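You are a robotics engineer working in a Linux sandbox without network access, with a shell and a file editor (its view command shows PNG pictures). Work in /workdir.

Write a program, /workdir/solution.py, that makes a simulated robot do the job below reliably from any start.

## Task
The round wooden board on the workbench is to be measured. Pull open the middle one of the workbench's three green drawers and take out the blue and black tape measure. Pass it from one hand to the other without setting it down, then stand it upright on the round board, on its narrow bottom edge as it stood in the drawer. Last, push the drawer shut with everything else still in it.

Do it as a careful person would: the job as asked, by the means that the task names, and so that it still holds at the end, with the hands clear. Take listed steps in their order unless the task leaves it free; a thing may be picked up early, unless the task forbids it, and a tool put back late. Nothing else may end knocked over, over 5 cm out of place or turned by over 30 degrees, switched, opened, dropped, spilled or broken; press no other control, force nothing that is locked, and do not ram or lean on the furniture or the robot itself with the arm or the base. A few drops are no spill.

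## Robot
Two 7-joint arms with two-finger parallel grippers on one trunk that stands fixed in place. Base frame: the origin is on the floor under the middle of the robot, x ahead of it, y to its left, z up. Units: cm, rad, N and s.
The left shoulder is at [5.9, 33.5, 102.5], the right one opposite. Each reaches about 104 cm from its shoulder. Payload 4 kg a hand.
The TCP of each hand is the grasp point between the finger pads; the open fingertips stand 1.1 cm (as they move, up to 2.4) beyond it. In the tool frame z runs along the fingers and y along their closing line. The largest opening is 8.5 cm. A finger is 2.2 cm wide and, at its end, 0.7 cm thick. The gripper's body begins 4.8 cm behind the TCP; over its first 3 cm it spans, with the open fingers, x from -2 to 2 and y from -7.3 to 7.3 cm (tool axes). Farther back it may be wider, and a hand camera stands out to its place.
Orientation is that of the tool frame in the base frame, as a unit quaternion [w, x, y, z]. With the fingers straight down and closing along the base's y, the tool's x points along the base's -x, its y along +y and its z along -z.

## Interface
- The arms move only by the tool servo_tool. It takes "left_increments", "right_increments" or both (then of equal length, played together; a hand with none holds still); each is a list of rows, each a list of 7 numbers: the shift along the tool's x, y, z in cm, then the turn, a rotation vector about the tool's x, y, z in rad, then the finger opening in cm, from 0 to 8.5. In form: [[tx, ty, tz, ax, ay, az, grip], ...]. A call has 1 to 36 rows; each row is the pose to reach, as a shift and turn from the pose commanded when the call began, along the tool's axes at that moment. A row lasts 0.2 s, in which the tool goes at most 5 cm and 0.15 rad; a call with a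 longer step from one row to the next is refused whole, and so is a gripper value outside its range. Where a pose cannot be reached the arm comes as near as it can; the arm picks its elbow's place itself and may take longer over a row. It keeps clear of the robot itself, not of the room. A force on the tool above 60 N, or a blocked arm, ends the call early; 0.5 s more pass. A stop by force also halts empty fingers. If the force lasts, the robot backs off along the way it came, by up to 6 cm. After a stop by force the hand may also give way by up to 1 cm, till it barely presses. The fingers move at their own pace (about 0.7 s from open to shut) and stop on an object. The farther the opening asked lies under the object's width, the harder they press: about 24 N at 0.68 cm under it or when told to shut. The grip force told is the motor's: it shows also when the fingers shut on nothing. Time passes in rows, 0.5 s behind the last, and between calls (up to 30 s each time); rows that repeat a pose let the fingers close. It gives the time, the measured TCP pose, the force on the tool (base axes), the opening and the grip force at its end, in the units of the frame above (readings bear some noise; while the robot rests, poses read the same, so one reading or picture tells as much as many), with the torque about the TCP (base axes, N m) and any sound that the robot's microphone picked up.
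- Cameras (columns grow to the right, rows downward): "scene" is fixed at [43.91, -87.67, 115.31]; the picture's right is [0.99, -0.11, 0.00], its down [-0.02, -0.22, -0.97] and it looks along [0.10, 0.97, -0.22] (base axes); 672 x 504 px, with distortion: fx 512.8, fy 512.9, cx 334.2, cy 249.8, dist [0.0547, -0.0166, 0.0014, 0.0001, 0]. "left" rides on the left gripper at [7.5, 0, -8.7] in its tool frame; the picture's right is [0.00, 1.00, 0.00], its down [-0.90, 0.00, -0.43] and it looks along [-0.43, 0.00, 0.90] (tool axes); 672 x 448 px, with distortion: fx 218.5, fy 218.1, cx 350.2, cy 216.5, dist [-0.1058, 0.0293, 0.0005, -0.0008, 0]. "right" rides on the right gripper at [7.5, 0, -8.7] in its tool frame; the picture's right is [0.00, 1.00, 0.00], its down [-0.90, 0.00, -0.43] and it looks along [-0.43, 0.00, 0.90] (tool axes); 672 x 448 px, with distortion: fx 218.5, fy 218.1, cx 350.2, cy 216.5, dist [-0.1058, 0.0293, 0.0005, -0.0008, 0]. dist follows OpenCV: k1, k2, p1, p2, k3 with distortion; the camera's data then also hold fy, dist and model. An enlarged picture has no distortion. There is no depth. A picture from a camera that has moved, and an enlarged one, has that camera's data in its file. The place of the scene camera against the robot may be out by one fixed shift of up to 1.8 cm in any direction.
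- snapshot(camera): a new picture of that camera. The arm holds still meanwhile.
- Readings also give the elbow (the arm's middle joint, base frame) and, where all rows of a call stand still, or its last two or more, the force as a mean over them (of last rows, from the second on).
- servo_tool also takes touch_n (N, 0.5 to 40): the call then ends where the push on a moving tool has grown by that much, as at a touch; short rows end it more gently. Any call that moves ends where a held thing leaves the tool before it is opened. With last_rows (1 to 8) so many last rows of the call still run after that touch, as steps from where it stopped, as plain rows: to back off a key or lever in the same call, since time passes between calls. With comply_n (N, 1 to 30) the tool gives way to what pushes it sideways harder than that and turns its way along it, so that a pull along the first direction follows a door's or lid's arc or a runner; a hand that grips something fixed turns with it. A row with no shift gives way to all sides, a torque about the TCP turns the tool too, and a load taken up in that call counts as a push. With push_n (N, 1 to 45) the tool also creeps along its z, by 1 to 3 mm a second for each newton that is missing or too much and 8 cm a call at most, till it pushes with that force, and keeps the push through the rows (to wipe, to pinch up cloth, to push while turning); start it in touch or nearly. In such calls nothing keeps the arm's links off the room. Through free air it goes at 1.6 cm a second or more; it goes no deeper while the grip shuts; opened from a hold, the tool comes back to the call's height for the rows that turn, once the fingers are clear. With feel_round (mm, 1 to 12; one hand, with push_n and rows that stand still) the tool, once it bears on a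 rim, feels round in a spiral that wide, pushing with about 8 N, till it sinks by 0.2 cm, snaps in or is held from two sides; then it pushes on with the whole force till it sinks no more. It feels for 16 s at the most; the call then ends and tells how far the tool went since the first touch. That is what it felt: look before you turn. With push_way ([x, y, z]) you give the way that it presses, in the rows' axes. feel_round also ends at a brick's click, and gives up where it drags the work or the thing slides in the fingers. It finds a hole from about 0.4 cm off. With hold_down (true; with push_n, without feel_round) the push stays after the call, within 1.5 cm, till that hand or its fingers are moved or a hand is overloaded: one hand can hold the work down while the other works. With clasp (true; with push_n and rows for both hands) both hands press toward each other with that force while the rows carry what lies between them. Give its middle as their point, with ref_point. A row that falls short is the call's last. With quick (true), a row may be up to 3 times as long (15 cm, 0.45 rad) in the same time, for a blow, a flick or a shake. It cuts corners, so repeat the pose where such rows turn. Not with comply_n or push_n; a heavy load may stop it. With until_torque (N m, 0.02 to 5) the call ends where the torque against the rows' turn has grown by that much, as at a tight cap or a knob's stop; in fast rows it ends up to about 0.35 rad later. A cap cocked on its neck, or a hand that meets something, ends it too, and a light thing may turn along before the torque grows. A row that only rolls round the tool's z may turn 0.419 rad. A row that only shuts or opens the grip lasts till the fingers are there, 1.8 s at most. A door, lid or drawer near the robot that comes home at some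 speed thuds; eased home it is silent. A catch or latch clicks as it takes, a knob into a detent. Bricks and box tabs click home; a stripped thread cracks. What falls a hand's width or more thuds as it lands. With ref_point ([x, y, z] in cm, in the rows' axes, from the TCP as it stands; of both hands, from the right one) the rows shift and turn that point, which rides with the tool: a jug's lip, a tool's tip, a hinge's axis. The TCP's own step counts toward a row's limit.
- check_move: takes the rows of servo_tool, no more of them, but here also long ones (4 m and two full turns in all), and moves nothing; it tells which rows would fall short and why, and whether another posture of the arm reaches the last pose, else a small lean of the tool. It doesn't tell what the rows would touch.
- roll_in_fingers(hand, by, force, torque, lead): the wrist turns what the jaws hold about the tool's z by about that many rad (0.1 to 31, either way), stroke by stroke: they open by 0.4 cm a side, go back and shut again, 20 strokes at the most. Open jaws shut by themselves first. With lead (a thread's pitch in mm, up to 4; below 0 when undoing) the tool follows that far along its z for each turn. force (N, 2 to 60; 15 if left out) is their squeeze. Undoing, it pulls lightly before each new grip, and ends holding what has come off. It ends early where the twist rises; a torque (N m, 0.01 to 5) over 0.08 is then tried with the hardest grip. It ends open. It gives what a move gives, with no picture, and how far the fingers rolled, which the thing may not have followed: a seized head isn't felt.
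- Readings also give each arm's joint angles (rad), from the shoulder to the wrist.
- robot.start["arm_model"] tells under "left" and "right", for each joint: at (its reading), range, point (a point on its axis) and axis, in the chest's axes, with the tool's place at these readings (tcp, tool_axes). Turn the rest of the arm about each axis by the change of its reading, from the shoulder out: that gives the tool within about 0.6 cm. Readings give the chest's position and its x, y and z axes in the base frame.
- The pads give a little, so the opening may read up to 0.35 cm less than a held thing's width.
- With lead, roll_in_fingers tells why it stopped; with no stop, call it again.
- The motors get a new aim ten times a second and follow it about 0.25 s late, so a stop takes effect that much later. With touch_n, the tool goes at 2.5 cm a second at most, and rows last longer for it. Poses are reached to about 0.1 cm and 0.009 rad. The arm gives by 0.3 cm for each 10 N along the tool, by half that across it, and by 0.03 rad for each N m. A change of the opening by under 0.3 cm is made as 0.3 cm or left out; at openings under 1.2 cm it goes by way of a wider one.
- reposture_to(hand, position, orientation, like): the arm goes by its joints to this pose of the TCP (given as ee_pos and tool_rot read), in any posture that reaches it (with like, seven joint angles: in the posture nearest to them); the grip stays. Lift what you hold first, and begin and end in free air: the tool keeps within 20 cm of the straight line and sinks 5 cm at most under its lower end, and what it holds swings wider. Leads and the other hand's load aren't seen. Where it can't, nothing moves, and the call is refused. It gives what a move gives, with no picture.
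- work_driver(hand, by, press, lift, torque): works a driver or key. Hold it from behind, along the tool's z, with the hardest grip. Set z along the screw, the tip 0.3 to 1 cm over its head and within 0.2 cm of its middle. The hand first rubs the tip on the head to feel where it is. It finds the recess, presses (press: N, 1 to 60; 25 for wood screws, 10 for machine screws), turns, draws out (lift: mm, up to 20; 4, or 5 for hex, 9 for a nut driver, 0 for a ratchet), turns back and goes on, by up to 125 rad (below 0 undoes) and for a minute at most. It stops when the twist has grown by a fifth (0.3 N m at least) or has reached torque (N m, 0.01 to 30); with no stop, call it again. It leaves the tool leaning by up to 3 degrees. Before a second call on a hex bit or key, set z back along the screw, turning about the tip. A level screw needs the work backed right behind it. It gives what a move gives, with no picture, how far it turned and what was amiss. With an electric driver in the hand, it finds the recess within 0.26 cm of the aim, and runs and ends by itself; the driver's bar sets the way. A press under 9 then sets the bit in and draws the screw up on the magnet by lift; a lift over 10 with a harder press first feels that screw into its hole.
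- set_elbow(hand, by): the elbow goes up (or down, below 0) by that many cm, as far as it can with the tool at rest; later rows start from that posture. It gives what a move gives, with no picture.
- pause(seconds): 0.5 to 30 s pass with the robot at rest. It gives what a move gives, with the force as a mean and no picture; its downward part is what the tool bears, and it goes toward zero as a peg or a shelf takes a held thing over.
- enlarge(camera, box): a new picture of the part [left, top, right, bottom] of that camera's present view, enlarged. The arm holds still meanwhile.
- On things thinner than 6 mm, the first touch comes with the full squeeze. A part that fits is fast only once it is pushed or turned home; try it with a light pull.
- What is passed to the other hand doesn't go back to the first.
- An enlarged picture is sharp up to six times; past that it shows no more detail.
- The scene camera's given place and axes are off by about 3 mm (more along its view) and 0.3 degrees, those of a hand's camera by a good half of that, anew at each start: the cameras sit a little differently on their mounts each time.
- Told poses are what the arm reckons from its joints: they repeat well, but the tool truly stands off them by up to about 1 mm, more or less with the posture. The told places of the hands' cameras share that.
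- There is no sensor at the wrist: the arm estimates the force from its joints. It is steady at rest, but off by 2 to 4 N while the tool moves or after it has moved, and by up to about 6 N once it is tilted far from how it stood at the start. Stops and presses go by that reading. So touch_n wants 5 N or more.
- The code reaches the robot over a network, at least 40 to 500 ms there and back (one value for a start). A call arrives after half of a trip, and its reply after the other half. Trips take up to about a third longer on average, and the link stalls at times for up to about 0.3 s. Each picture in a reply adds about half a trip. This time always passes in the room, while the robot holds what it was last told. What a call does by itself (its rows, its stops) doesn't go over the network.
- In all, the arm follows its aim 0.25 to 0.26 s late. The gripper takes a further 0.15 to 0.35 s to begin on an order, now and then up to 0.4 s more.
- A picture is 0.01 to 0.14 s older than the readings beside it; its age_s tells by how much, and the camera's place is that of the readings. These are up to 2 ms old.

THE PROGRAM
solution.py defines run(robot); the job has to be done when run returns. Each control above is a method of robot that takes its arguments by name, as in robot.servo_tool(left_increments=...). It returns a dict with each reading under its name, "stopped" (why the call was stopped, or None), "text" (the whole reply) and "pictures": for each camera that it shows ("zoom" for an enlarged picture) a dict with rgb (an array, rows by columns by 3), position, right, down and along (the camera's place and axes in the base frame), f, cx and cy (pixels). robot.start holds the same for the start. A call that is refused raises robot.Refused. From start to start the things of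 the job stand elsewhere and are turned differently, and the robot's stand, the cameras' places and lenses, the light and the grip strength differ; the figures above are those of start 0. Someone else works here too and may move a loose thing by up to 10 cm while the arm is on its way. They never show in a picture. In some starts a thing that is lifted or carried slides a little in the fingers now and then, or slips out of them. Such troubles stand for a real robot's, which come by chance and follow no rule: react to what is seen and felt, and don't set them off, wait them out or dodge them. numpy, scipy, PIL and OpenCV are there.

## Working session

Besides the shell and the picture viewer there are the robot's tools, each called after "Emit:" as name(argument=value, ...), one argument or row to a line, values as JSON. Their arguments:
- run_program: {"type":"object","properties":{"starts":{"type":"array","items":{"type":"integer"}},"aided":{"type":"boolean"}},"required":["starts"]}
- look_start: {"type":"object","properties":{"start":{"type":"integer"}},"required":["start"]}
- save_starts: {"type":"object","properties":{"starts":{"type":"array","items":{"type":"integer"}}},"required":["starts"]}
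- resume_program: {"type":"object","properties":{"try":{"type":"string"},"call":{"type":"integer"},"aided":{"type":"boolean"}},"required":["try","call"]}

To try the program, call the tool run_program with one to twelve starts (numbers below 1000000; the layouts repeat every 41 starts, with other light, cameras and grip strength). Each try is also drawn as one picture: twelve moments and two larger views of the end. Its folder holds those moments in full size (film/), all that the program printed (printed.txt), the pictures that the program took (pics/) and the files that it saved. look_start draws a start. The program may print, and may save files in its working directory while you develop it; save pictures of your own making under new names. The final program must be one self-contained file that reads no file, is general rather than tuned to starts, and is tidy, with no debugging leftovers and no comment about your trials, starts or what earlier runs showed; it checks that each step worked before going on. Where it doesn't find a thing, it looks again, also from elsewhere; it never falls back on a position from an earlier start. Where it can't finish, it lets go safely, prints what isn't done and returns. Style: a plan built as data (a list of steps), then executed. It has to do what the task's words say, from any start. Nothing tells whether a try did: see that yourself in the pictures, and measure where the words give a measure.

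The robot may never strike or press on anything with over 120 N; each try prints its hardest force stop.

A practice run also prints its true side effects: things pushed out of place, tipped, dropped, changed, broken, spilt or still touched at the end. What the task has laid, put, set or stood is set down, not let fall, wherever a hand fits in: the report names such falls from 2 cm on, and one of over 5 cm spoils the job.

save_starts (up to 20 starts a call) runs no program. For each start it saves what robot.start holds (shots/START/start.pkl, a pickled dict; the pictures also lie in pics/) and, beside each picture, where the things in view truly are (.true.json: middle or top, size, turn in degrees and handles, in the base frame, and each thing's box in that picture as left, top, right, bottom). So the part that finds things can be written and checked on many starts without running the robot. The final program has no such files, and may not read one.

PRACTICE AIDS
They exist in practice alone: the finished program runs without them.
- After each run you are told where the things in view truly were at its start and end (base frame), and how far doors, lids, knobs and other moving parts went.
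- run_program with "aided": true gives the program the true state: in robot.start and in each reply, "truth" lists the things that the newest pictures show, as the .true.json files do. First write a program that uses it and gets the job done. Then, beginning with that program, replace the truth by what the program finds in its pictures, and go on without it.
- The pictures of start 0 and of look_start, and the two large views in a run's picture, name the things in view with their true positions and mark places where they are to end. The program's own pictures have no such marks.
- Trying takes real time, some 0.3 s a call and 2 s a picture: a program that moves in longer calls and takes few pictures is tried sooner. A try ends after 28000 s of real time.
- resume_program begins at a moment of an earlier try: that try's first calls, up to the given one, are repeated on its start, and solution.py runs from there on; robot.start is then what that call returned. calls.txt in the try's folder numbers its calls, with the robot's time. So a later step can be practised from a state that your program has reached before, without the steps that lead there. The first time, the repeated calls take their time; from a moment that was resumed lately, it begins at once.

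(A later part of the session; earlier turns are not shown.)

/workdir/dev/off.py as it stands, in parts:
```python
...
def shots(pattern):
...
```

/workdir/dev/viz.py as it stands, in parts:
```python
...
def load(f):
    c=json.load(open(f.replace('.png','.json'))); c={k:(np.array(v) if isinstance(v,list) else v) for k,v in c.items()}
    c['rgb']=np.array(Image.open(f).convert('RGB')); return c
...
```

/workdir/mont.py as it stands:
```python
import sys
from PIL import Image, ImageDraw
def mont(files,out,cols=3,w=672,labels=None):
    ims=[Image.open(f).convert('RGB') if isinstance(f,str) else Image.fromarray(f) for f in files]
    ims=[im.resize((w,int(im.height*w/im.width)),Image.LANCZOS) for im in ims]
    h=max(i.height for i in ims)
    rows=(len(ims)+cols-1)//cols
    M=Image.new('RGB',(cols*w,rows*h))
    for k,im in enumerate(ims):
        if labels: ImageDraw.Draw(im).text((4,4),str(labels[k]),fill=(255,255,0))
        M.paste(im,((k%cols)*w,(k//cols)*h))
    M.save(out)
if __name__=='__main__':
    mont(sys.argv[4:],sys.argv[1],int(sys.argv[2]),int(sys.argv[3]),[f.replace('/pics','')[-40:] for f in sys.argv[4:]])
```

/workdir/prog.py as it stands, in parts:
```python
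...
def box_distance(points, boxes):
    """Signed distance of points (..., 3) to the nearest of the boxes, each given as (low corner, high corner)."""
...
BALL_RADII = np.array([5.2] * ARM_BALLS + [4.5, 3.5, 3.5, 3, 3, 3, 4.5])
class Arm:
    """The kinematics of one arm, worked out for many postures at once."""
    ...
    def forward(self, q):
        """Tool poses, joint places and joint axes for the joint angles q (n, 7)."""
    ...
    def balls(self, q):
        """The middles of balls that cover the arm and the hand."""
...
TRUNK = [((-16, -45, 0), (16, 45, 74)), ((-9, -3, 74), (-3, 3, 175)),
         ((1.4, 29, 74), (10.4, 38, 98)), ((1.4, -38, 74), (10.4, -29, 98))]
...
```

```bash
cd /workdir && cat dev/e_job.py
```

```text
# ---------------------------------------------------------------- grips on the tape measure

Grasp = namedtuple("Grasp", "flaw style grip entry opening")

PAD = level_grid(np.linspace(-1, 1, 7), np.linspace(-1.3, FINGERTIP - 0.1, 12), 0).reshape(-1, 3)[:, [0, 2, 1]]
CARRY_HEIGHT = BOARD_TOP + TAPE_FOOT + 2.6
HOVER = 8


def face_grip(x, z, tilt):
    """A grip on the two faces in the tape frame: from above, tilted toward +x, with the camera on that side."""
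    return pose((x, 0, z)) @ turn(Y, tilt) @ aimed((0, 0, 0), -Z, X)


def pad_cover(grip):
    """The share of a finger pad that lies on the reel."""
    return ramp(np.linalg.norm(carry(grip, PAD)[:, [0, 2]], axis=1), REEL_RADIUS + 0.5, REEL_RADIUS - 0.3).mean()


def hand_points(opening):
    return np.vstack([fingers(round(opening, 1)).points, PALM.points])


def headroom(points, obstacles, margin):
    """How far points have to rise to be over all the boxes beside and below them."""
    rise = 0.0
    for frame, boxes in obstacles:
        x, y, z = carry(inv(frame), points).T
        for low, high in boxes:
            over = (x > low[0] - margin) & (x < high[0] + margin) & (y > low[1] - margin) & (y < high[1] + margin)
            rise = max(rise, high[2] + margin - z[over].min(initial=np.inf))
    return rise


def top_grasp(tape, style, obstacles):
    """The best grasp of a style on a standing tape measure, for a hand that comes straight down; None if there is none."""
    about, tilt, lean = style
    half, grasps = turn(Z, about), []
    gap_pairs = [(0.8, 0.8), (0.5, 0.5)] if lean else product((0.9, 0.5, 0.3, 0.1), repeat=2)
    for x, gaps, margin in product((0.2, 1.0), gap_pairs, (0.5, 0.25, 0.05)):
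        opening = TAPE_WIDTH + sum(gaps)
        entry = tape @ half @ pose((0, (gaps[0] - gaps[1]) / 2, 2)) @ turn(X, lean) @ face_grip(x, 0.6, tilt)
        rise = headroom(carry(entry, hand_points(opening)), obstacles, margin)
        grip = face_grip(x, 2.6 + rise, tilt)
        tightness = sum(0.15 / (room + 0.1) for room in (*gaps, margin)) + 0.5 * abs(gaps[0] - gaps[1]) + abs(lean) / 4
        if pad_cover(grip) > 0.1:
            flaw = 8 * ramp(pad_cover(grip), 0.5, 0) ** 2 + tightness - 0.3 * x
            grasps.append(Grasp(flaw, style, grip, raised(entry, rise), opening))
    return min(grasps, key=lambda grasp: grasp.flaw, default=None)


def side_grip(held_by):
    """The second hand's grip in the tape frame: from -x, clear of the first hand and of what the tape is to stand on."""
    first = fingers(TAPE_WIDTH + 1.6)
    second = hand_points(6.0)[::2]
    grips = [face_grip(x, z, -tilt) for x, z, tilt in
             product(np.arange(-3.6, -1.1, 0.3), np.arange(-1.5, 0.7, 0.3), (60, 66, 72))]
    for grip in sorted(grips, key=lambda grip: -pad_cover(grip)):
        points = carry(grip, second)
        if pad_cover(grip) < 0.25 or points[:, 2].min() < 0.7 - TAPE_FOOT:
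            continue
        points = carry(inv(held_by), np.vstack([points, carry(grip, fingers(TAPE_WIDTH).points)]))
        if first.distance(points).min() > 0.6 and PALM.distance(points).min() > 1.2:
            return grip
    raise Failed("no room for the second hand on the tape measure")


def facing(heading, pitch, camera_side):
    """A tool frame that points along a heading, pitched down; the camera is on top (1) or underneath (-1)."""
    return turn(Z, heading) @ turn(Y, pitch) @ aimed((0, 0, 0), X, camera_side * Z)


# ---------------------------------------------------------------- the job

class Job:
    """What is known of the room, and the steps that change it."""

    def __init__(self, robot):
        self.body = Body(robot)
        self.first_views = [self.body.view(robot.start["pictures"][camera]) for camera in (*HANDS, "scene")]
        self.bench = self.drawer = self.board = self.tape = None
        self.giver = self.taker = self.hold = self.meeting = None

    # ------------------------------------------------------------ knowing where things are

    def pulled(self):
        return -(inv(self.bench) @ self.drawer)[0, 3]

    def put_drawer(self, frame):
        self.drawer = frame
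        self.body.obstacles["drawer"] = (frame, [DRAWER_BULK])

    def support(self, point):
        """The height of what lies under a point, or None."""
        x, y, _ = carry(inv(self.bench), point)
        if level_distance(point, self.board) < BOARD_RADIUS:
            return BOARD_TOP
        if x > BENCH_EDGE:
            return BENCH_TOP if abs(y) < BENCH_HALF else None
        return DRAWER_FLOOR if x > 4 - self.pulled() and abs(y) < 18 else None

    def holds(self, hand):
        return self.body.orders[hand] == 0 and self.body.opening(hand) > TAPE_WIDTH - 0.6

    def look_at(self, hands, target, distance=30, aside=0):
        """Bring a hand's camera to bear on a point; gives that hand and its view."""
        options = []
        for hand, heading, pitch in product(hands, (0, -30, 30), (90, 70, 50)):
            tool = facing(heading_of(self.bench[:3, 0]) + aside + heading, pitch, -1)
            tool[:3, 3] = target - (tool @ CAMERA @ (0, 0, distance, 1))[:3]
            options.append(Option(hand, abs(heading) / 30 + (90 - pitch) / 15, [tool]))
        hand = self.body.begin(options).hand
        if self.body.orders[hand] != WIDE_OPEN:
            self.body.grip(hand, WIDE_OPEN)
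        return hand, self.body.look(hand)

    def see_drawer(self, view, span=1.5):
        frame = fit_marks([view], self.drawer, DRAWER_MARKS, span, 1)
        if marks_show([view], frame, DRAWER_MARKS) > 0.35:
            self.put_drawer(frame)
            return True
        return False

    def see_tape(self, view):
        view.hide(carry(self.drawer, list(product(*zip(*box)))) for box in DRAWER_RIMS)
        self.tape = sight_tape(view, self.support)
        return self.tape is not None

    def see_hold(self, hand, cameras):
        """Measure how the tape measure sits in a hand; gives the first camera's view."""
        views = [self.body.look(camera) for camera in cameras]
        tape = self.body.pose(hand) @ self.hold
        self.hold = inv(self.body.pose(hand)) @ fit_held([TapeMatch(view, tape[:3, 3]) for view in views], tape)
        return views[0]

    def see_board(self, view, least_share=0.35):
        board = sight_board(view, self.bench, least_share)
        if board is not None:
            self.board = board
        return board is not None

    def find_bench(self):
        views = self.first_views
        for about in (0, 25, -50, None):
            bench = sight_bench(views)
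            if bench is not None:
                bench = fit_marks(views[:2], bench, BENCH_MARKS, 1.5, 18)
                shown = [marks_show(views[:2], bench, rows) > 0.2 for rows in HANDLE_MARKS]
                if shown[0] and any(shown[1:]):
                    self.bench = bench
                    self.body.obstacles["bench"] = (bench, BENCH + BENCH_CLUTTER + NEIGHBOURS)
                    return self.put_drawer(bench)
            if about is not None:
                for hand in HANDS:
                    self.body.probe(hand, raised(self.body.pose(hand), 2) @ turn(Z, about) @ turn(Y, -6), FREE)
                views = [self.body.look(camera) for camera in (*HANDS, "scene")]
        raise Failed("the workbench with its three drawers is not to be seen")

    def find_board(self):
        if any(self.see_board(view) for view in self.first_views[::-1]):
            return
        for y in (0, -30, 30):
            if self.see_board(self.look_at(HANDS, carry(self.bench, (25, y, BENCH_TOP)), 45)[1]):
                return
        raise Failed("the round board is not to be seen")

    def find_tape(self, hands, near):
        """Look for the tape measure: near a point, then in the drawer from three sides, then over the bench."""
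        in_drawer = carry(self.drawer, (20, 0, DRAWER_FLOOR + 3))
        places = [(near, 0), (in_drawer, 0), (in_drawer, 40), (in_drawer, -40)]
        places += [(carry(self.bench, (18, y, BENCH_TOP)), 0) for y in (0, -30, 30)]
        for place, aside in places:
            if place is None:
                continue
            _, view = self.look_at(hands, place, 33, aside)
            if self.see_tape(view):
                return
        raise Failed("the tape measure is not to be seen")

    # ------------------------------------------------------------ the drawer

    def handle_grip(self, pulled, pitch, camera_side, slant):
        """The hand on the handle; it is pitched down less near the bench, whose top overhangs the drawer."""
        level = aimed((0, 0, 0), X, camera_side * Y)
        return backed(self.bench @ pose((-pulled, 0, HANDLE_HEIGHT)) @ turn(Y, pitch) @ level @ turn(Y, slant), 0.5)

    def off_handle(self, grip):
        """A pose in free air over the handle, farther back where the bench is near."""
        inward = (inv(self.bench) @ grip)[0, 3]
        return raised(pose(-np.interp(inward, (-20, 0), (0, 7)) * self.bench[:3, 0]) @ backed(grip, 4.5), 9)

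    def slide_options(self, start, end, penalty):
        options = []
        for hand, pitch, side, slant in product(HANDS, (45, 58), (1, -1), (0, -18, 18)):
            stops = (start, np.clip(8, *sorted((start, end))), end)
            grips = [self.handle_grip(pulled, np.interp(pulled, (8, 20), (35, pitch)), side, slant) for pulled in stops]
            poses = [self.off_handle(grips[0]), backed(grips[0], 4.5), *grips, backed(grips[-1], 4.5), self.off_handle(grips[-1])]
            if box_distance(carry(grips[-1], hand_points(3.4)), TRUNK).min() > 2.5:
                options.append(Option(hand, penalty + abs(slant) / 25, poses, end))
        return options

    def slide_drawer(self, options):
        """Take the handle, draw or ease the drawer to where the best option ends and let go; gives the hand."""
        body = self.body
        hand, _, (_, before, first, middle, last, _, _), end = body.begin(options)
        start = self.drawer
        body.orders[hand] = 3.4
        body.move(hand, before, CARRYING)
        try:
            if body.probe(hand, first, 0.5, touch_n=10) > 0.8 or not 0.5 < body.grip(hand, 0) < 1.7:
                raise Failed("the fingers missed the handle")
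            try:
                inward = self.bench[:3, 0]
                body.move(hand, middle, 1.0)
                body.move(hand, last if end else pose(-1.5 * inward) @ last, 1.0)
                if not end:
                    body.probe(hand, pose(0.8 * inward) @ last, 0.12, touch_n=16)
            finally:
                self.put_drawer(start @ pose(((body.pose(hand) - first)[:3, 3] @ self.bench[:3, 0], 0, 0)))
            if body.opening(hand) < 0.5:
                raise Failed("the handle slipped from the fingers")
        finally:
            body.grip(hand, 3.0)
            released = body.pose(hand)
            body.move(hand, backed(released, 4.5), CAREFUL)
            body.move(hand, self.off_handle(released))
        return hand

    def open_drawer(self):
        options = []
        for end in np.arange(30, 20, -1):
            front = carry(self.bench, np.linspace((3.4 - end, -18.5, 70), (3.4 - end, 18.5, 70), 20))
            if len(options) < 60 and box_distance(front, TRUNK).min() > 1.5:
                options += self.slide_options(self.pulled(), end, (30 - end) / 3)
        hand = self.slide_drawer(options)
        middle = carry(self.drawer, (20, 0, DRAWER_FLOOR + 3))
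        self.body.make_way(OTHER[hand], [middle])
        view = self.look_at([hand], middle, 33)[1]
        if not self.see_drawer(view) and not self.see_drawer(view, 30) or self.pulled() < 19:
            raise Failed("the drawer is not open")
        self.see_tape(view)

    def shut_drawer(self):
        hand = self.slide_drawer(self.slide_options(self.pulled(), 0, 0))
        view = self.body.look(hand)
        handle = fit_marks([view], self.bench, HANDLE_MARKS[0], 2, 0)
        _say("shut", self.pulled(), (inv(self.bench) @ handle)[:3, 3], marks_show([view], handle, HANDLE_MARKS[0]))
        if abs(self.pulled()) > 1.2:
            raise Failed("the drawer is not shut")

    # ------------------------------------------------------------ the tape measure

    def standing_poses(self, hand):
        """Poses for the tape measure in the middle of the board, its +x turned away from this hand's shoulder."""
        outward = heading_of(self.board - self.body.arms[hand].shoulder)
        return [flat(*self.board[:2], outward + aside, BOARD_TOP + TAPE_FOOT) for aside in (0, -20, 20, -40, 40)]

    def meetings(self):
        """The best poses of the tape measure for the pass, low over the bench, each with its cost for the taker."""
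        body, side = self.body, 1 if self.giver == "left" else -1
        give, take = face_grip(1, 2.6, 10), face_grip(-2.1, -0.6, -66)
        places = []
        for y, heading, lean in product(range(-48, 49, 12), (15, 40, 65, 90), (0, 22, 44)):
            point = carry(self.bench, (10, y, CARRY_HEIGHT))
            place = pose(point) @ turn(Z, side * heading) @ turn(X, -side * lean)
            cost = body.comfort(self.giver, place @ give) + lean / 60 + (90 - heading) / 60
            if np.isfinite(cost):
                cost += (level_distance(point, self.tape[:3, 3]) + level_distance(point, self.board)) / 50
                places.append((cost + body.comfort(self.taker, place @ take), place))
        options = [Option(self.taker, cost, [backed(place @ take, 13), place @ take, raised(stand, 2.6) @ take], index)
                   for index, (cost, place) in enumerate(places) if cost <= sorted(c for c, _ in places)[:12][-1]
                   for stand in self.standing_poses(self.taker)[:3]]
        costs = {route.option.detail: route.cost for route in body.routes(self.taker, options, with_other=False)[::-1]}
        return sorted(((cost, places[index][1]) for index, cost in costs.items()), key=lambda each: each[0])[:6]

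    def pick_up(self, hand, goals):
        """Lift the standing tape measure with a grip that suits one of the goals; gives that goal."""
        body = self.body
        for _ in range(4):
            obstacles = [(self.bench, BENCH[:1]), (self.drawer, [*DRAWER_RIMS, DRAWER_CONTENTS])]
            rise = CARRY_HEIGHT - self.tape[2, 3]
            grasps = (top_grasp(self.tape, style, obstacles) for style in product((0, 180), (0, 15, 30), (0, -5, 5, -10, 10)))
            grasps = sorted(filter(None, grasps), key=lambda grasp: grasp.flaw + body.comfort(hand, raised(grasp.entry, HOVER)))
            options = []
            for grasp, back, (cost, goal) in product(grasps[:6], (0, 25), goals):
                hover, lifted = raised(grasp.entry, HOVER), body.leaned_back(hand, raised(grasp.entry, max(rise, 12)), back)
                poses = [lifted, hover, grasp.entry, hover, lifted, goal @ grasp.grip, backed(goal @ grasp.grip, 9)]
                options.append(Option(hand, cost + grasp.flaw + back / 25, poses, (grasp, goal)))
            _, _, (lifted, hover, *_), (grasp, goal) = body.begin(options)
            body.orders[hand] = WIDE_OPEN
            body.move(hand, hover)
            expected, planned, (about, tilt, lean) = self.tape, grasp.entry, grasp.style
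            if not self.see_tape(body.look(hand)):
                body.move(hand, lifted)
                self.find_tape([hand], expected[:3, 3])
                continue
            if gap(expected, self.tape)[1] > np.pi / 2:
                about += 180
            grasp = top_grasp(self.tape, (about, tilt, lean), obstacles)
            if grasp and np.all(gap(grasp.entry, planned) < (2.5, 0.35)):
                break
            body.move(hand, lifted)
        else:
            raise Failed("the tape measure does not stay where it was seen")
        entry = grasp.entry
        body.orders[hand] = grasp.opening
        body.move(hand, raised(entry, HOVER), CAREFUL)
        body.move(hand, raised(entry, 4), CAREFUL)
        if body.probe(hand, entry, 0.3, touch_n=8) > 0.5 or abs(body.grip(hand, 0) - TAPE_WIDTH) > 0.5:
            body.grip(hand, grasp.opening)
            body.move(hand, raised(entry, HOVER), CAREFUL)
            body.move(hand, lifted)
            raise Failed("the fingers missed the tape measure")
        self.hold, self.about = inv(grasp.grip) @ turn(Z, about), about
        self.carry(hand, raised(entry, HOVER), CAREFUL)
        self.carry(hand, lifted)
        return goal

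    def carry(self, hand, goal, pace=CARRYING):
        left = self.body.probe(hand, goal, pace)
        if left > 1.2 or self.body.readings["stopped"]:
            self.body.grip(hand, 0)
        if not self.holds(hand):
            self.tape = None
            raise Failed(f"the tape measure slipped from the {hand} hand")
        if left > 1.2:
            self.body.move(hand, goal, pace)

    def take_tape(self):
        if self.tape is None:
            self.find_tape([self.giver] if self.giver else HANDS, None)
        shoulders = {hand: arm.shoulder for hand, arm in self.body.arms.items()}
        self.giver = min(HANDS, key=lambda hand: max(level_distance(self.tape[:3, 3], shoulders[hand]) / 72,
                                                     level_distance(self.board, shoulders[OTHER[hand]]) / 97))
        self.taker = OTHER[self.giver]
        self.body.make_way(self.taker, [self.tape[:3, 3], carry(self.bench, (10, 0, 0))])
        self.meeting = self.pick_up(self.giver, self.meetings())

    def pass_tape(self):
        body, giver, taker = self.body, self.giver, self.taker
        if not self.holds(giver):
            self.take_tape()
        half = turn(Z, self.about)
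        self.carry(giver, self.meeting @ half @ inv(self.hold))
        grip = side_grip(half @ inv(self.hold))
        take = self.meeting @ grip
        body.orders[taker] = WIDE_OPEN
        body.begin([Option(taker, 0, [backed(take, 13), take, raised(stand, 2.6) @ grip]) for stand in self.standing_poses(taker)])
        self.see_hold(giver, (taker, giver))
        tape = body.pose(giver) @ self.hold
        take = tape @ half @ side_grip(half @ inv(self.hold))
        body.orders[taker] = 6.0
        body.move(taker, backed(take, 6), CARRYING)
        if body.probe(taker, take, 0.4, touch_n=8) > 0.6 or abs(body.grip(taker, 0) - TAPE_WIDTH) > 0.5:
            body.grip(taker, 6.0)
            body.probe(taker, backed(take, 13), CARRYING)
            raise Failed("the second hand missed the tape measure")
        self.hold = inv(body.pose(taker)) @ tape
        body.grip(giver, TAPE_WIDTH + 1.6)
        body.probe(giver, backed(body.pose(giver), 9), CARRYING)

    def stand_tape(self):
        body, hand = self.body, self.taker
        body.make_way(self.giver, [self.board, body.pose(hand)[:3, 3]])
        half = turn(Z, self.about)
        for _ in range(3):
            stand = body.begin([Option(hand, 0, [raised(stand, 4) @ half @ inv(self.hold), stand @ half @ inv(self.hold)], stand)
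                                for stand in self.standing_poses(hand)], straight=True).detail
            view = self.see_hold(hand, (hand, "scene")[:1])
            if self.see_board(view, 0.07) and level_distance(self.board, stand[:3, 3]) < 4:
                break
        else:
            raise Failed("the round board is not to be seen")
        stand[:2, 3] = self.board[:2]
        down = stand @ half @ inv(self.hold)
        self.carry(hand, raised(down, 2), CAREFUL)
        if body.probe(hand, raised(down, -1.5), 0.12, touch_n=6) < 0.2:
            raise Failed("the tape measure did not meet the board")
        body.grip(hand, 6.0)
        body.move(hand, backed(body.pose(hand), 6), CAREFUL)
        body.orders[hand] = WIDE_OPEN
        body.move(hand, raised(backed(body.pose(hand), 6), 6))
        if not self.see_tape(body.look(hand)) or self.tape[2, 2] < 0.9 or self.support(self.tape[:3, 3]) != BOARD_TOP:
            raise Failed("the tape measure does not stand on the board")

    def clear_hands(self):
        for hand in HANDS:
            self.body.make_way(hand, [self.board, self.drawer[:3, 3]])


PLAN = [
    ("find the workbench", Job.find_bench),
    ("find the round board", Job.find_board),
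    ("pull the middle drawer open", Job.open_drawer),
    ("take the tape measure out", Job.take_tape),
    ("pass it to the other hand", Job.pass_tape),
    ("stand it on the round board", Job.stand_tape),
    ("move the hands away", Job.clear_hands),
    ("push the drawer shut", Job.shut_drawer),
    ("clear the hands", Job.clear_hands),
]
ATTEMPTS = 1


def run(robot):
    job = Job(robot)
    for number, (name, step) in enumerate(PLAN):
        for _ in range(ATTEMPTS):
            try:
                step(job)
                break
            except (Failed, robot.Refused) as trouble:
                print(f"{name}: {trouble}")
        else:
            print("Not done:", "; ".join(name for name, _ in PLAN[number:]))
            return
    print("Done.")
```

```bash
cd /workdir && cat dev/trailer.py dev/off.py dev/build.sh dev/dev.sh; ls runs; ls runs/013*; cat t.py
```

```text
# ================================================================ development wrapper
import pickle as _pickle
np.set_printoptions(precision=2, suppress=True, linewidth=200)
_LOG, _SHOTS, _STATE = [], [], {"truth": {}}
VERBOSE = False


def _say(*a, show=False):
    line = f"[{_STATE.get('n', 0)} {_STATE.get('t', 0):.0f}s] " + " ".join(map(str, a))
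    _LOG.append(line)
    if VERBOSE or show:
        print(line)


class _Proxy:
    def __init__(s, r):
        s.r, s.start, s.Refused, s.n = r, r.start, r.Refused, 0
        s.note(r.start)

    def note(s, reply):
        if reply.get("pictures"):
            _STATE["truth"] = {t["name"]: t for t in reply.get("truth", [])}

    def __getattr__(s, name):
        def call(**kw):
            s.n += 1
            _STATE["n"] = s.n
            if s.n > 260:
                raise RuntimeError("budget")
            try:
                reply = getattr(s.r, name)(**kw)
            except s.Refused as e:
                _say("REFUSED", name, str(e)[:150], show=True)
                raise
            _STATE["t"] = reply.get("t", _STATE.get("t", 0))
            s.note(reply)
            extra = [l for l in reply["text"].split("\n") if l and not l.startswith(("left_", "right_", "chest", "t:", "taken")) and "joints allow" not in l]
            if name == "snapshot":
                b = _STATE["job"].body
                _SHOTS.append(dict(n=s.n, cam=kw["camera"], pic={k: v for k, v in reply["pictures"][kw["camera"]].items() if k != "rgb"}, truth=_STATE["truth"],
                                   readings={k: v for k, v in b.readings.items() if k not in ("pictures", "arm_model")},
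                                   known={k: np.copy(v) for k, v in vars(_STATE["job"]).items() if isinstance(v, np.ndarray)}, step=_STATE.get("step")))
            else:
                h = kw.get("hand") or ("left" if "left_increments" in kw else "right")
                _LOG.append(f"    {s.n} {name[:4]} {h[0]} p={np.array(reply[h + '_ee_pos'])} w={reply['left_gripper_width']},{reply['right_gripper_width']} F={np.array(reply[h + '_force'])} q={np.array(reply[h + '_joint angles'])}")
                if extra:
                    _say(name[:4], h, " | ".join(extra)[:260], show=not ("touch_n" in kw and kw["touch_n"] in (6, 16)))
            return reply
        return call


def _true(name):
    return next((t for k, t in _STATE["truth"].items() if name in k), None)


def _tape_error(T):
    t = _true("tape")
    if t is None:
        return ""
    return f"err {(np.array(t['centre']) - T[:3, 3]) @ T[:3, :3]} yaw {(heading_of(T[:3, 0]) - t['yaw'] + 180) % 360 - 180:.0f} tilt {np.degrees(np.arccos(np.clip(T[2, 2], -1, 1))):.0f}/{t['tilt']}"


def _hook(name, report):
    plain = getattr(Job, name)

    def hooked(job, *a, **k):
        before = None if job.hold is None else job.hold.copy()
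        out = plain(job, *a, **k)
        _say(name, report(job, before, *a))
        return out
    setattr(Job, name, hooked)


def _rel(job):
    if job.tape is None:
        return "NONE"
    T = inv(job.drawer) @ job.tape
    return f"{T[:3, 3]} {heading_of(T[:3, 0]):.0f} " + _tape_error(job.tape)


_hook("see_tape", lambda job, *a: _rel(job))
_hook("see_drawer", lambda job, *a: f"s={job.pulled():.2f} " + (f"err {np.array(_true('drawer')['handles'][0][:2]) - job.drawer[:2, 3]}" if _true("drawer") else ""))
_hook("see_board", lambda job, *a: f"{job.board} " + (f"err {(np.array(_true('board')['centre']) - job.board)[:2]}" if _true("board") and job.board is not None else ""))
_hook("see_hold", lambda job, before, hand, *a: f"moved {as_row(inv(before) @ job.hold)[[0, 2, 4]] * (1, 1, 57.3)} " + _tape_error(job.body.pose(hand) @ job.hold) + " prior " + _tape_error(job.body.pose(hand) @ before))
_plain_init = Job.__init__


def _init(job, robot):
    _STATE["job"] = job
    _plain_init(job, robot)


Job.__init__ = _init


def _named(name, step):
    def go(job, *a):
        _STATE["step"] = name
        _say("==", name)
        return step(job, *a)
    return go


PLAN = [(name, _named(name, step), *rest) for name, step, *rest in PLAN]
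_plain_run = run


def run(robot):
    try:
        _plain_run(_Proxy(robot))
    finally:
        open("log.txt", "w").write("\n".join(_LOG) + "\n")
        _pickle.dump(_SHOTS, open("shots.pkl", "wb"))
import sys,pickle,glob,os,time,json
sys.path[:0]=['/workdir','/workdir/dev']
from prog import *
import viz
from PIL import Image
np.set_printoptions(precision=2,suppress=True,linewidth=200)
def shots(pattern):
    for d in sorted(glob.glob('/workdir/runs/'+pattern)):
        if not os.path.exists(d+'/shots.pkl'): continue
        S=pickle.load(open(d+'/shots.pkl','rb')); F=[f for f in sorted(glob.glob(d+'/pics/*.png')) if '/000_' not in f]
        for s,f in zip(S,F):
            s['file']=f; s['name']=f.split('runs/')[1].replace('/pics','')[:-4]; s['pic']['rgb']=np.array(Image.open(f).convert('RGB'))
            b=Body.__new__(Body); b.readings=s['readings']; s['body']=b; s['view']=b.view(s['pic'])
            j=Job.__new__(Job); j.body=b; j.hold=j.tape=None; vars(j).update(s['known']); s['job']=j
            s['true']=lambda n,s=s: next((t for k,t in s['truth'].items() if n in k),None)
            yield s
def sheet(ims,cols=4,w=500):
    fs=[]
    for k,im in enumerate(ims):
        fs.append(f'/tmp/v{k}.png'); cv2.imwrite(fs[-1],im[...,::-1] if im.ndim==3 else im)
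    os.system(f'cd /workdir; python3 mont.py m.png {cols} {w} '+' '.join(fs))
def outline(s,T,im=None,col=(0,255,0),sc=2):
    P=carry(T,CASE); n=len(P)//2; B=carry(T,BUTTON); m=len(B)//2
    return viz.draw(s['pic'],[(P[k+o],P[(k+1)%n+o]) for o in (0,n) for k in range(n)]+[(B[k+o],B[(k+1)%m+o]) for o in (0,m) for k in range(m)],col=col,im=im,s=sc)
#!/bin/bash
cd /workdir; cat dev/a_head.py dev/b_shapes.py dev/c_vision.py $(ls dev/d_body.py dev/e_job.py 2>/dev/null) > prog.py
cd /workdir; bash dev/build.sh; cat prog.py dev/trailer.py > solution.py
004_start0
005_start0
006_start10
006_start12
006_start15
006_start17
006_start18
006_start2
006_start3
006_start4
006_start5
006_start6
006_start8
006_start9
007_start9
008_start9
009_start9
010_start9
011_start9
012_start0
012_start1
012_start13
012_start14
012_start26
012_start3
013_start44
013_start48
013_start52
013_start55
013_start56
013_start57
013_start60
013_start67
runs/013_start44:
calls.txt
film
film.png
log.txt
pics
printed.txt
shots.pkl
solution.py

runs/013_start48:
calls.txt
film
film.png
log.txt
pics
printed.txt
shots.pkl
solution.py

runs/013_start52:
calls.txt
film
film.png
log.txt
pics
printed.txt
shots.pkl
solution.py

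runs/013_start55:
calls.txt
film
film.png
log.txt
pics
printed.txt
shots.pkl
solution.py

runs/013_start56:
calls.txt
film
film.png
log.txt
pics
printed.txt
shots.pkl
solution.py

runs/013_start57:
calls.txt
film
film.png
log.txt
pics
printed.txt
shots.pkl
solution.py

runs/013_start60:
calls.txt
film
film.png
log.txt
pics
printed.txt
shots.pkl
solution.py

runs/013_start67:
calls.txt
film
film.png
log.txt
pics
printed.txt
shots.pkl
solution.py
import pickle,json,os,time,sys
from prog import *
np.set_printoptions(precision=2,suppress=True,linewidth=200)
def tp(s,h):
    w,x,y,z=s[h+'_tool_rot']; return pose(s[h+'_ee_pos'],Rotation.from_quat([x,y,z,w]).as_matrix())
for i in (list(map(int,sys.argv[1:])) or range(41)):
    s=pickle.load(open(f'shots/{i}/start.pkl','rb')); t=time.time()
    bl=[carry(tp(s,h),p) for h in HANDS for p in fingers(8.5).parts+PALM.parts[:1]]
    V=[View(s['pictures'][h]).hide(bl) for h in HANDS]; S=View(s['pictures']['scene']).hide(bl)
    B=sight_bench(V+[S])
    if B is None: print(i,None); continue
    B2=fit_marks(V,B,BENCH_MARKS,1.5,18)
    f=f'shots/{i}/pics/000_left.true.json'; tr=''
    b=sight_board(S,B2,.35)
    if os.path.exists(f):
        th=sum([json.load(open(f.replace('left',c)))['things'] for c in ('left','right','scene')],[])
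        d=[t for t in th if t['name']=='measuring drawer'][0]; T=flat(*d['handles'][0][:2],heading_of(-np.array(d['axis'])))
        tr=[np.r_[(inv(T)@x)[:2,3],heading_of((inv(T)@x)[:3,0])] for x in (B,B2)]
        if b is not None: b=b-[t for t in th if 'board' in t['name']][0]['centre']
    else: tr=np.r_[B2[:2,3],heading_of(B2[:3,0])].round(1)
    print(i,*tr,np.array([marks_show(V,B2,m) for m in HANDLE_MARKS]),None if b is None else b[:2].round(1),round(time.time()-t,1))
```

```bash
cd /workdir && for d in runs/013*; do echo "#### $d"; grep -v "^    \|==" $d/log.txt | cut -c1-220; done | head -220
```

```text
#### runs/013_start44
[0 0s] see_board [ 89.68 -18.99  87.  ] err [0.72 1.09]
[13 31s] see_drawer s=22.72 err [-0.1  -0.05]
[13 31s] see_tape [13.55  8.27 72.  ] -168 err [ 0.04 -0.1  -0.1 ] yaw 1 tilt 0/1
[18 49s] see_tape [13.45  8.16 72.  ] -170 err [-0.07 -0.2  -0.1 ] yaw -1 tilt 0/1
[29 74s] see_hold moved [ 0.09 -0.55 -2.81]  prior 
[37 94s] see_hold moved [-0.3   0.48  0.92] err [ 0.31 -0.05 -0.56] yaw 0 tilt 1/0 prior err [ 0.01 -0.05 -0.09] yaw 0 tilt 0/0
[37 94s] see_board [ 90.88 -17.79  87.  ] err [-0.48 -0.11]
[39 100s] serv right stopped in row 17 (right hand): the force on the tool changed by as much as was asked; the commanded pose now lies on the row's line, as far along as the tool got
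[43 105s] see_tape [ 62.71 -15.89  90.4 ] 10 err [-0.07  0.13 -0.1 ] yaw -0 tilt 0/1
[56 143s] shut -0.047660577006389815 [ 0.15 -0.27  0.  ] 0.37481406
#### runs/013_start48
[0 0s] see_board [ 91.89 -15.62  87.  ] err [1.61 3.12]
[13 35s] see_drawer s=23.13 err [0.23 0.19]
[13 35s] see_tape [10.12  9.59 72.  ] -17 err [ 0.31  0.4  -0.1 ] yaw 1 tilt 0/1
[17 51s] see_tape [10.62  9.72 72.  ] -16 err [-0.13  0.13 -0.1 ] yaw 2 tilt 0/1
[28 77s] see_hold moved [-0.04  0.15  1.13]  prior 
[36 101s] see_hold moved [-0.02 -0.22  6.2 ] err [-0.02  0.04 -0.02] yaw -0 tilt 6/2 prior err [-0.04  0.04 -0.24] yaw -0 tilt 0/2
[36 101s] see_board [ 91.89 -15.62  87.  ] err [1.61 3.12]
[38 103s] see_hold moved [  0.62  -4.49 -22.65] err [1.09 0.08 4.46] yaw -0 tilt 22/7 prior err [-0.1   0.08  0.04] yaw -0 tilt 0/7
[38 103s] see_board [ 91.89 -15.62  87.  ] err [1.61 3.12]
[40 106s] see_hold moved [0.98 4.68 9.96] err [ 0.13 -0.11 -0.42] yaw -0 tilt 10/15 prior err [ 1.03 -0.11  4.25] yaw -0 tilt 0/15
[40 106s] see_board [ 93.49 -12.42  87.  ] err [ 0.01 -0.08]
[42 115s] serv right stopped in row 19 (right hand): the force on the tool changed by as much as was asked; the commanded pose now lies on the row's line, as far along as the tool got
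[46 121s] see_tape [ 65.87 -15.25  90.4 ] -6 err [-0.33 -0.26 -0.1 ] yaw 2 tilt 0/1
[59 162s] shut -0.15666361355094693 [0.56 0.47 0.  ] 0.34033543
#### runs/013_start52
[0 0s] see_board [84.49 -3.46 87.  ] err [3.11 3.66]
#### runs/013_start55
[5 3s] see_board [ 89.89 -15.32  87.  ] err [ 2.61 -3.78]
[18 39s] see_drawer s=29.94 err [0.04 0.11]
[18 39s] see_tape [10.17 12.07 72.  ] 69 err [ 0.14  0.04 -0.1 ] yaw 0 tilt 0/1
[21 47s] see_tape [10.21 12.27 72.  ] 69 err [-0.06 -0.   -0.1 ] yaw 1 tilt 0/1
[32 74s] see_hold moved [ 0.11  0.09 -0.48]  prior 
[40 94s] see_hold moved [-0.07  0.16 -2.31]  prior 
[40 94s] see_board [ 92.7  -19.29  87.  ] 
[42 96s] see_hold moved [-0.08  0.05 -0.52] err [ 0.07  0.03 -0.38] yaw 0 tilt 0/3 prior err [-0.    0.03 -0.33] yaw 0 tilt 0/3
[42 96s] see_board [ 92.7  -19.29  87.  ] err [-0.2   0.19]
[44 102s] serv right stopped in row 19 (right hand): the force on the tool changed by as much as was asked; the commanded pose now lies on the row's line, as far along as the tool got
[48 108s] see_tape NONE
#### runs/013_start56
[0 0s] see_board None 
[0 0s] see_board None 
[0 0s] see_board None 
[2 3s] see_board None 
[4 5s] see_board None 
[6 8s] see_board None 
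#### runs/013_start57
[0 0s] see_board None 
[0 0s] see_board None 
[0 0s] see_board None 
[2 3s] see_board [92.83 -2.33 87.  ] err [ 0.67 -0.17]
[15 37s] see_drawer s=22.87 err [-0.06 -0.03]
[15 37s] see_tape [10.96  7.48 72.  ] 173 err [-0.04 -0.05 -0.1 ] yaw 1 tilt 0/1
[19 52s] see_tape [10.87  7.59 72.  ] 171 err [-0.14  0.04 -0.1 ] yaw -0 tilt 0/1
[30 77s] see_hold moved [-0.19  0.12  0.66]  prior 
[38 98s] see_hold moved [0.03 0.03 2.33] err [ 0.12 -0.16 -0.31] yaw 0 tilt 2/1 prior err [ 0.13 -0.16 -0.29] yaw 0 tilt 0/1
[38 98s] see_board [93.63 -2.74 87.  ] err [-0.13  0.24]
[40 105s] serv right stopped in row 20 (right hand): the force on the tool changed by as much as was asked; the commanded pose now lies on the row's line, as far along as the tool got
[44 112s] see_tape [ 65.31 -15.49  90.4 ] -160 err [ 0.12 -0.25 -0.1 ] yaw -1 tilt 0/1
[53 143s] serv right heard: thud
[57 149s] shut -0.09494851436032548 [ 0.2  -0.01  0.  ] 0.3919844
#### runs/013_start60
[0 0s] see_board [85.54 -6.06 87.  ] err [ 0.56 -0.64]
[13 41s] see_drawer s=29.58 err [-0.21 -0.06]
[13 41s] see_tape [12.07 10.01 72.  ] 91 err [-0.05  0.1  -0.1 ] yaw 1 tilt 0/1
[17 57s] see_tape [11.99  9.81 72.  ] 90 err [ 0.16  0.02 -0.1 ] yaw 0 tilt 0/1
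[28 85s] see_hold moved [ 0.19 -0.21 -0.55]  prior 
[36 106s] see_hold moved [0.08 0.04 1.39] err [ 0.03 -0.17 -0.09] yaw -0 tilt 2/1 prior err [ 0.11 -0.17 -0.05] yaw -0 tilt 0/1
[36 106s] see_board [85.54 -6.06 87.  ] err [ 0.56 -0.64]
[38 108s] see_hold moved [0.03 0.14 0.44] err [-0.01  0.   -0.2 ] yaw -1 tilt 0/1 prior err [ 0.02  0.   -0.06] yaw -1 tilt 0/1
[38 108s] see_board [85.54 -6.06 87.  ] err [ 0.56 -0.64]
[40 110s] see_hold moved [0.04 0.09 0.58] err [-0.05  0.01 -0.27] yaw -1 tilt 1/1 prior err [-0.02  0.01 -0.18] yaw -1 tilt 0/1
[40 110s] see_board [85.54 -6.06 87.  ] err [ 0.56 -0.64]
#### runs/013_start67
[10 8s] see_board None 
[10 8s] see_board None 
[10 8s] see_board [70.97 48.05 87.  ] 
[23 46s] see_drawer s=21.79 err [0.17 0.14]
[23 46s] see_tape [15.35 -2.7  72.  ] -92 err [ 0.09  0.61 -0.1 ] yaw 0 tilt 0/1
[27 60s] see_tape [15.95 -2.93 72.  ] -92 err [-0.12  0.01 -0.1 ] yaw -0 tilt 0/1
[39 91s] see_hold moved [ 0.01 -0.03  2.05] err [-0.13  0.05 -0.03] yaw 2 tilt 44/43 prior err [-0.13  0.05 -0.06] yaw 0 tilt 44/43
[48 115s] see_hold moved [-0.07 -0.45 -2.79]  prior 
[48 115s] see_board [71.25 48.32 87.  ] 
[50 122s] serv left stopped in row 22 (left hand): the force on the tool changed by as much as was asked; the commanded pose now lies on the row's line, as far along as the tool got
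[54 128s] see_tape [50.54 -9.66 90.4 ] -33 
[57 139s] REFUSED reposture_to it found no way there; nothing moved
[66 172s] serv right heard: thud
[70 178s] shut -0.44179112770271445 [0.18 0.34 0.  ] 0.29508469
```

```bash
cd /workdir && cat runs/013_start52/log.txt | cut -c1-200; cat runs/013_start52/printed.txt; tail -8 runs/013_start52/calls.txt | cut -c1-400
```

```text
[0 0s] == find the workbench
[0 0s] == find the round board
[0 0s] see_board [84.49 -3.46 87.  ] err [3.11 3.66]
[0 0s] == pull the middle drawer open
    1 serv r p=[40.02 12.79 84.33] w=8.51,8.51 F=[-2.9  0.   0.7] q=[ 1.24  0.88 -0.22  1.78  1.5   1.1   2.15]
    2 serv r p=[46.78 12.77 75.34] w=8.51,3.44 F=[-3.1  0.   1.2] q=[ 1.16  1.09 -0.14  1.69  1.68  1.    2.04]
    3 serv r p=[50.46 12.81 72.77] w=8.51,3.44 F=[-1.9 -0.2  1.6] q=[ 1.11  1.15 -0.11  1.62  1.74  0.95  2.04]
    4 serv r p=[50.64 12.81 73.07] w=8.51,0.95 F=[-1.6 -0.2  4.3] q=[ 1.1   1.15 -0.11  1.62  1.73  0.95  2.05]
    5 serv r p=[43.07 12.82 73.08] w=8.51,0.95 F=[7.  1.8 5.5] q=[ 1.23  1.13 -0.15  1.71  1.66  1.04  1.95]
    6 serv r p=[27.77 12.86 73.49] w=8.51,0.95 F=[ 8.1 -1.6 16. ] q=[ 1.2   0.97 -0.41  1.8   1.34  0.93  2.14]
    7 serv r p=[27.77 12.86 73.49] w=8.51,3.05 F=[-1.  -0.9  1.1] q=[ 1.2   0.97 -0.41  1.8   1.34  0.93  2.14]
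    8 serv r p=[24.47 12.65 76.36] w=8.51,3.05 F=[-1.8 -1.   0.4] q=[ 1.22  0.91 -0.46  1.81  1.25  0.98  2.2 ]
pull the middle drawer open: the right hand did not get through: out of reach
Not done: pull the middle drawer open; take the tape measure out; pass it to the other hand; stand it on the round board; move the hands away; push the drawer shut; clear the hands
1 5.7 s servo_tool
2 7.5 s servo_tool
3 10.2 s servo_tool
4 12.2 s servo_tool
5 14.6 s servo_tool
6 18.4 s servo_tool
7 20.6 s servo_tool
8 22.5 s servo_tool
```

```bash
cd /workdir && ls runs/013_start56/pics runs/013_start60/pics runs/013_start55/pics runs/013_start48/pics | grep png | tr '\n' ' '; python3 mont.py m.png 3 650 runs/013_start56/pics/*.png
```

```text
000_left.png 000_right.png 000_scene.png 018_right.png 024_left.png 038_right.png 039_left.png 051_right.png 053_right.png 055_right.png 064_right.png 081_right.png 000_left.png 000_right.png 000_scene.png 003_left.png 004_right.png 005_scene.png 024_left.png 028_left.png 042_right.png 043_left.png 054_right.png 056_right.png 064_right.png 000_left.png 000_right.png 000_scene.png 002_left.png 005_right.png 007_left.png 000_left.png 000_right.png 000_scene.png 019_right.png 025_left.png 039_right.png 040_left.png 051_right.png 053_right.png 055_right.png 
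```

View /workdir/m.png

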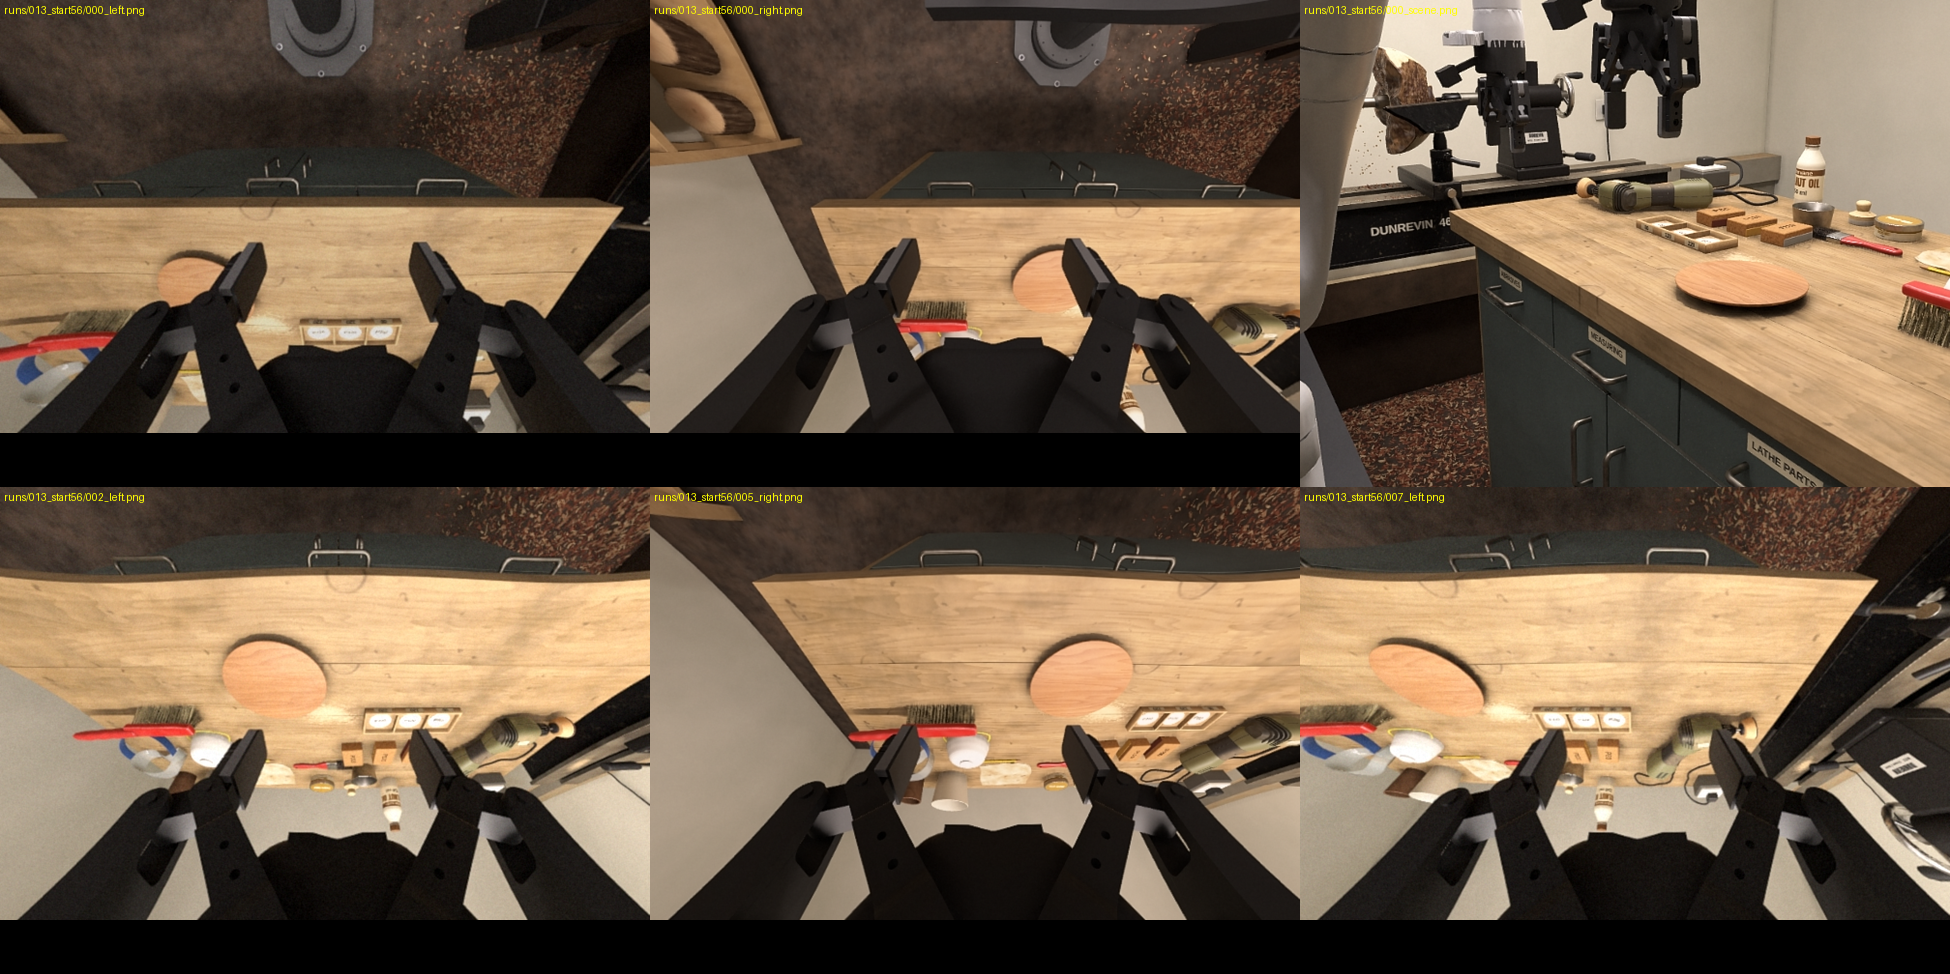

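```bash
cd /workdir && cat > t3.py <<'E'
from dev.off import *
st=pickle.load(open('shots/11/start.pkl','rb'))
A=Arm(st,'right')
for q in ([1.23,1.13,-0.15,1.71,1.66,1.04,1.95],[ 1.2,0.97,-0.41,1.8,1.34,0.93,2.14],[1.22,0.91,-0.46,1.81,1.25,0.98,2.2]):
    T,P,_=A.forward(np.array([q])); print(T[0][:3].round(2)); print('pitch',np.degrees(np.arcsin(-T[0][2,2]))); print(P[0][[1,3,5]])
    b=A.balls(np.array([q]))[0]; print((box_distance(b,TRUNK)-BALL_RADII).round(1))
for s in shots('013_start56'):
    print(s['name'],s['job'].bench[:3].round(2), s['pic']['dist'], s['pic']['f'])
    print(s['true']('drawer'), s['true']('board'))
E
python3 t3.py; cat runs/013_start52/printed.txt | head; python3 mont.py m.png 2 800 runs/013_start52/film/*1[01]*.png; ls runs/013_start52/film
```

```text
[[-0.   -0.57  0.82 42.67]
 [-1.    0.01  0.   13.08]
 [-0.01 -0.82 -0.57 73.22]]
pitch 34.85920056295511
[[  6.51 -33.16 102.49]
 [ 19.21   2.67 120.53]
 [ 17.28  13.04  90.91]]
[10.3 14.  14.5 17.  16.7 16.6 16.7 14.2 11.8  9.5 10.3 14.6 16.  21.3 21.5 25.  15.8 11.8]
[[-0.   -0.84  0.54 27.33]
 [-1.    0.    0.   12.86]
 [-0.   -0.54 -0.84 73.39]]
pitch 57.49183624403856
[[  6.51 -33.18 102.49]
 [ 19.07  -0.98 126.48]
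 [ 10.7   12.8   99.5 ]]
[11.4 15.  14.8 16.9 15.2 13.6 12.4 11.7 11.1 11.5  8.7  5.3  1.8  9.7  5.5 10.7  7.   8. ]
[[ 0.01 -0.85  0.52 24.5 ]
 [-1.   -0.02 -0.01 12.54]
 [ 0.01 -0.52 -0.85 76.2 ]]
pitch 58.472532826045686
[[  6.51 -33.17 102.49]
 [ 17.92  -2.15 128.54]
 [  8.32  12.77 102.58]]
[11.8 14.8 14.2 15.7 13.8 11.9 10.4  9.7  9.8 11.2 11.5  6.7  2.1  9.4  2.8  8.6  8.7 10.6]
013_start56/002_left [[ 1.    0.    0.   51.09]
 [-0.    1.    0.   -7.09]
 [ 0.    0.    1.    0.  ]] [-0.11  0.03  0.   -0.    0.  ] 218.5
{'name': 'measuring drawer', 'centre': [71.9, -7.0, 71.5], 'handles': [[51.3, -7.0, 72.5]], 'moves': 'slides', 'axis': [-1.0, 0.0, 0.0], 'now': 0.0, 'shut_open': [0.0, 32.0]} {'name': 'cherry cheese board', 'centre': [71.1, -19.3, 86.0], 'size': [19.8, 19.8, 2.0], 'yaw': 89.0, 'tilt': 0, 'foot_top_z': [85.0, 87.0]}
013_start56/005_right [[ 1.    0.    0.   51.09]
 [-0.    1.    0.   -7.09]
 [ 0.    0.    1.    0.  ]] [-0.11  0.03  0.   -0.    0.  ] 218.5
{'name': 'measuring drawer', 'centre': [71.9, -7.0, 71.5], 'handles': [[51.3, -7.0, 72.5]], 'moves': 'slides', 'axis': [-1.0, 0.0, 0.0], 'now': 0.0, 'shut_open': [0.0, 32.0]} {'name': 'cherry cheese board', 'centre': [71.1, -19.3, 86.0], 'size': [19.8, 19.8, 2.0], 'yaw': 89.0, 'tilt': 0, 'foot_top_z': [85.0, 87.0]}
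013_start56/007_left [[ 1.    0.    0.   51.09]
 [-0.    1.    0.   -7.09]
 [ 0.    0.    1.    0.  ]] [-0.11  0.03  0.   -0.    0.  ] 218.5
None None
pull the middle drawer open: the right hand did not get through: out of reach
Not done: pull the middle drawer open; take the tape measure out; pass it to the other hand; stand it on the round board; move the hands away; push the drawer shut; clear the hands
00_0s.png
01_0s.png
02_6s.png
03_6s.png
04_6s.png
05_12s.png
06_12s.png
07_18s.png
08_18s.png
09_18s.png
10_23s.png
11_23s.png
```

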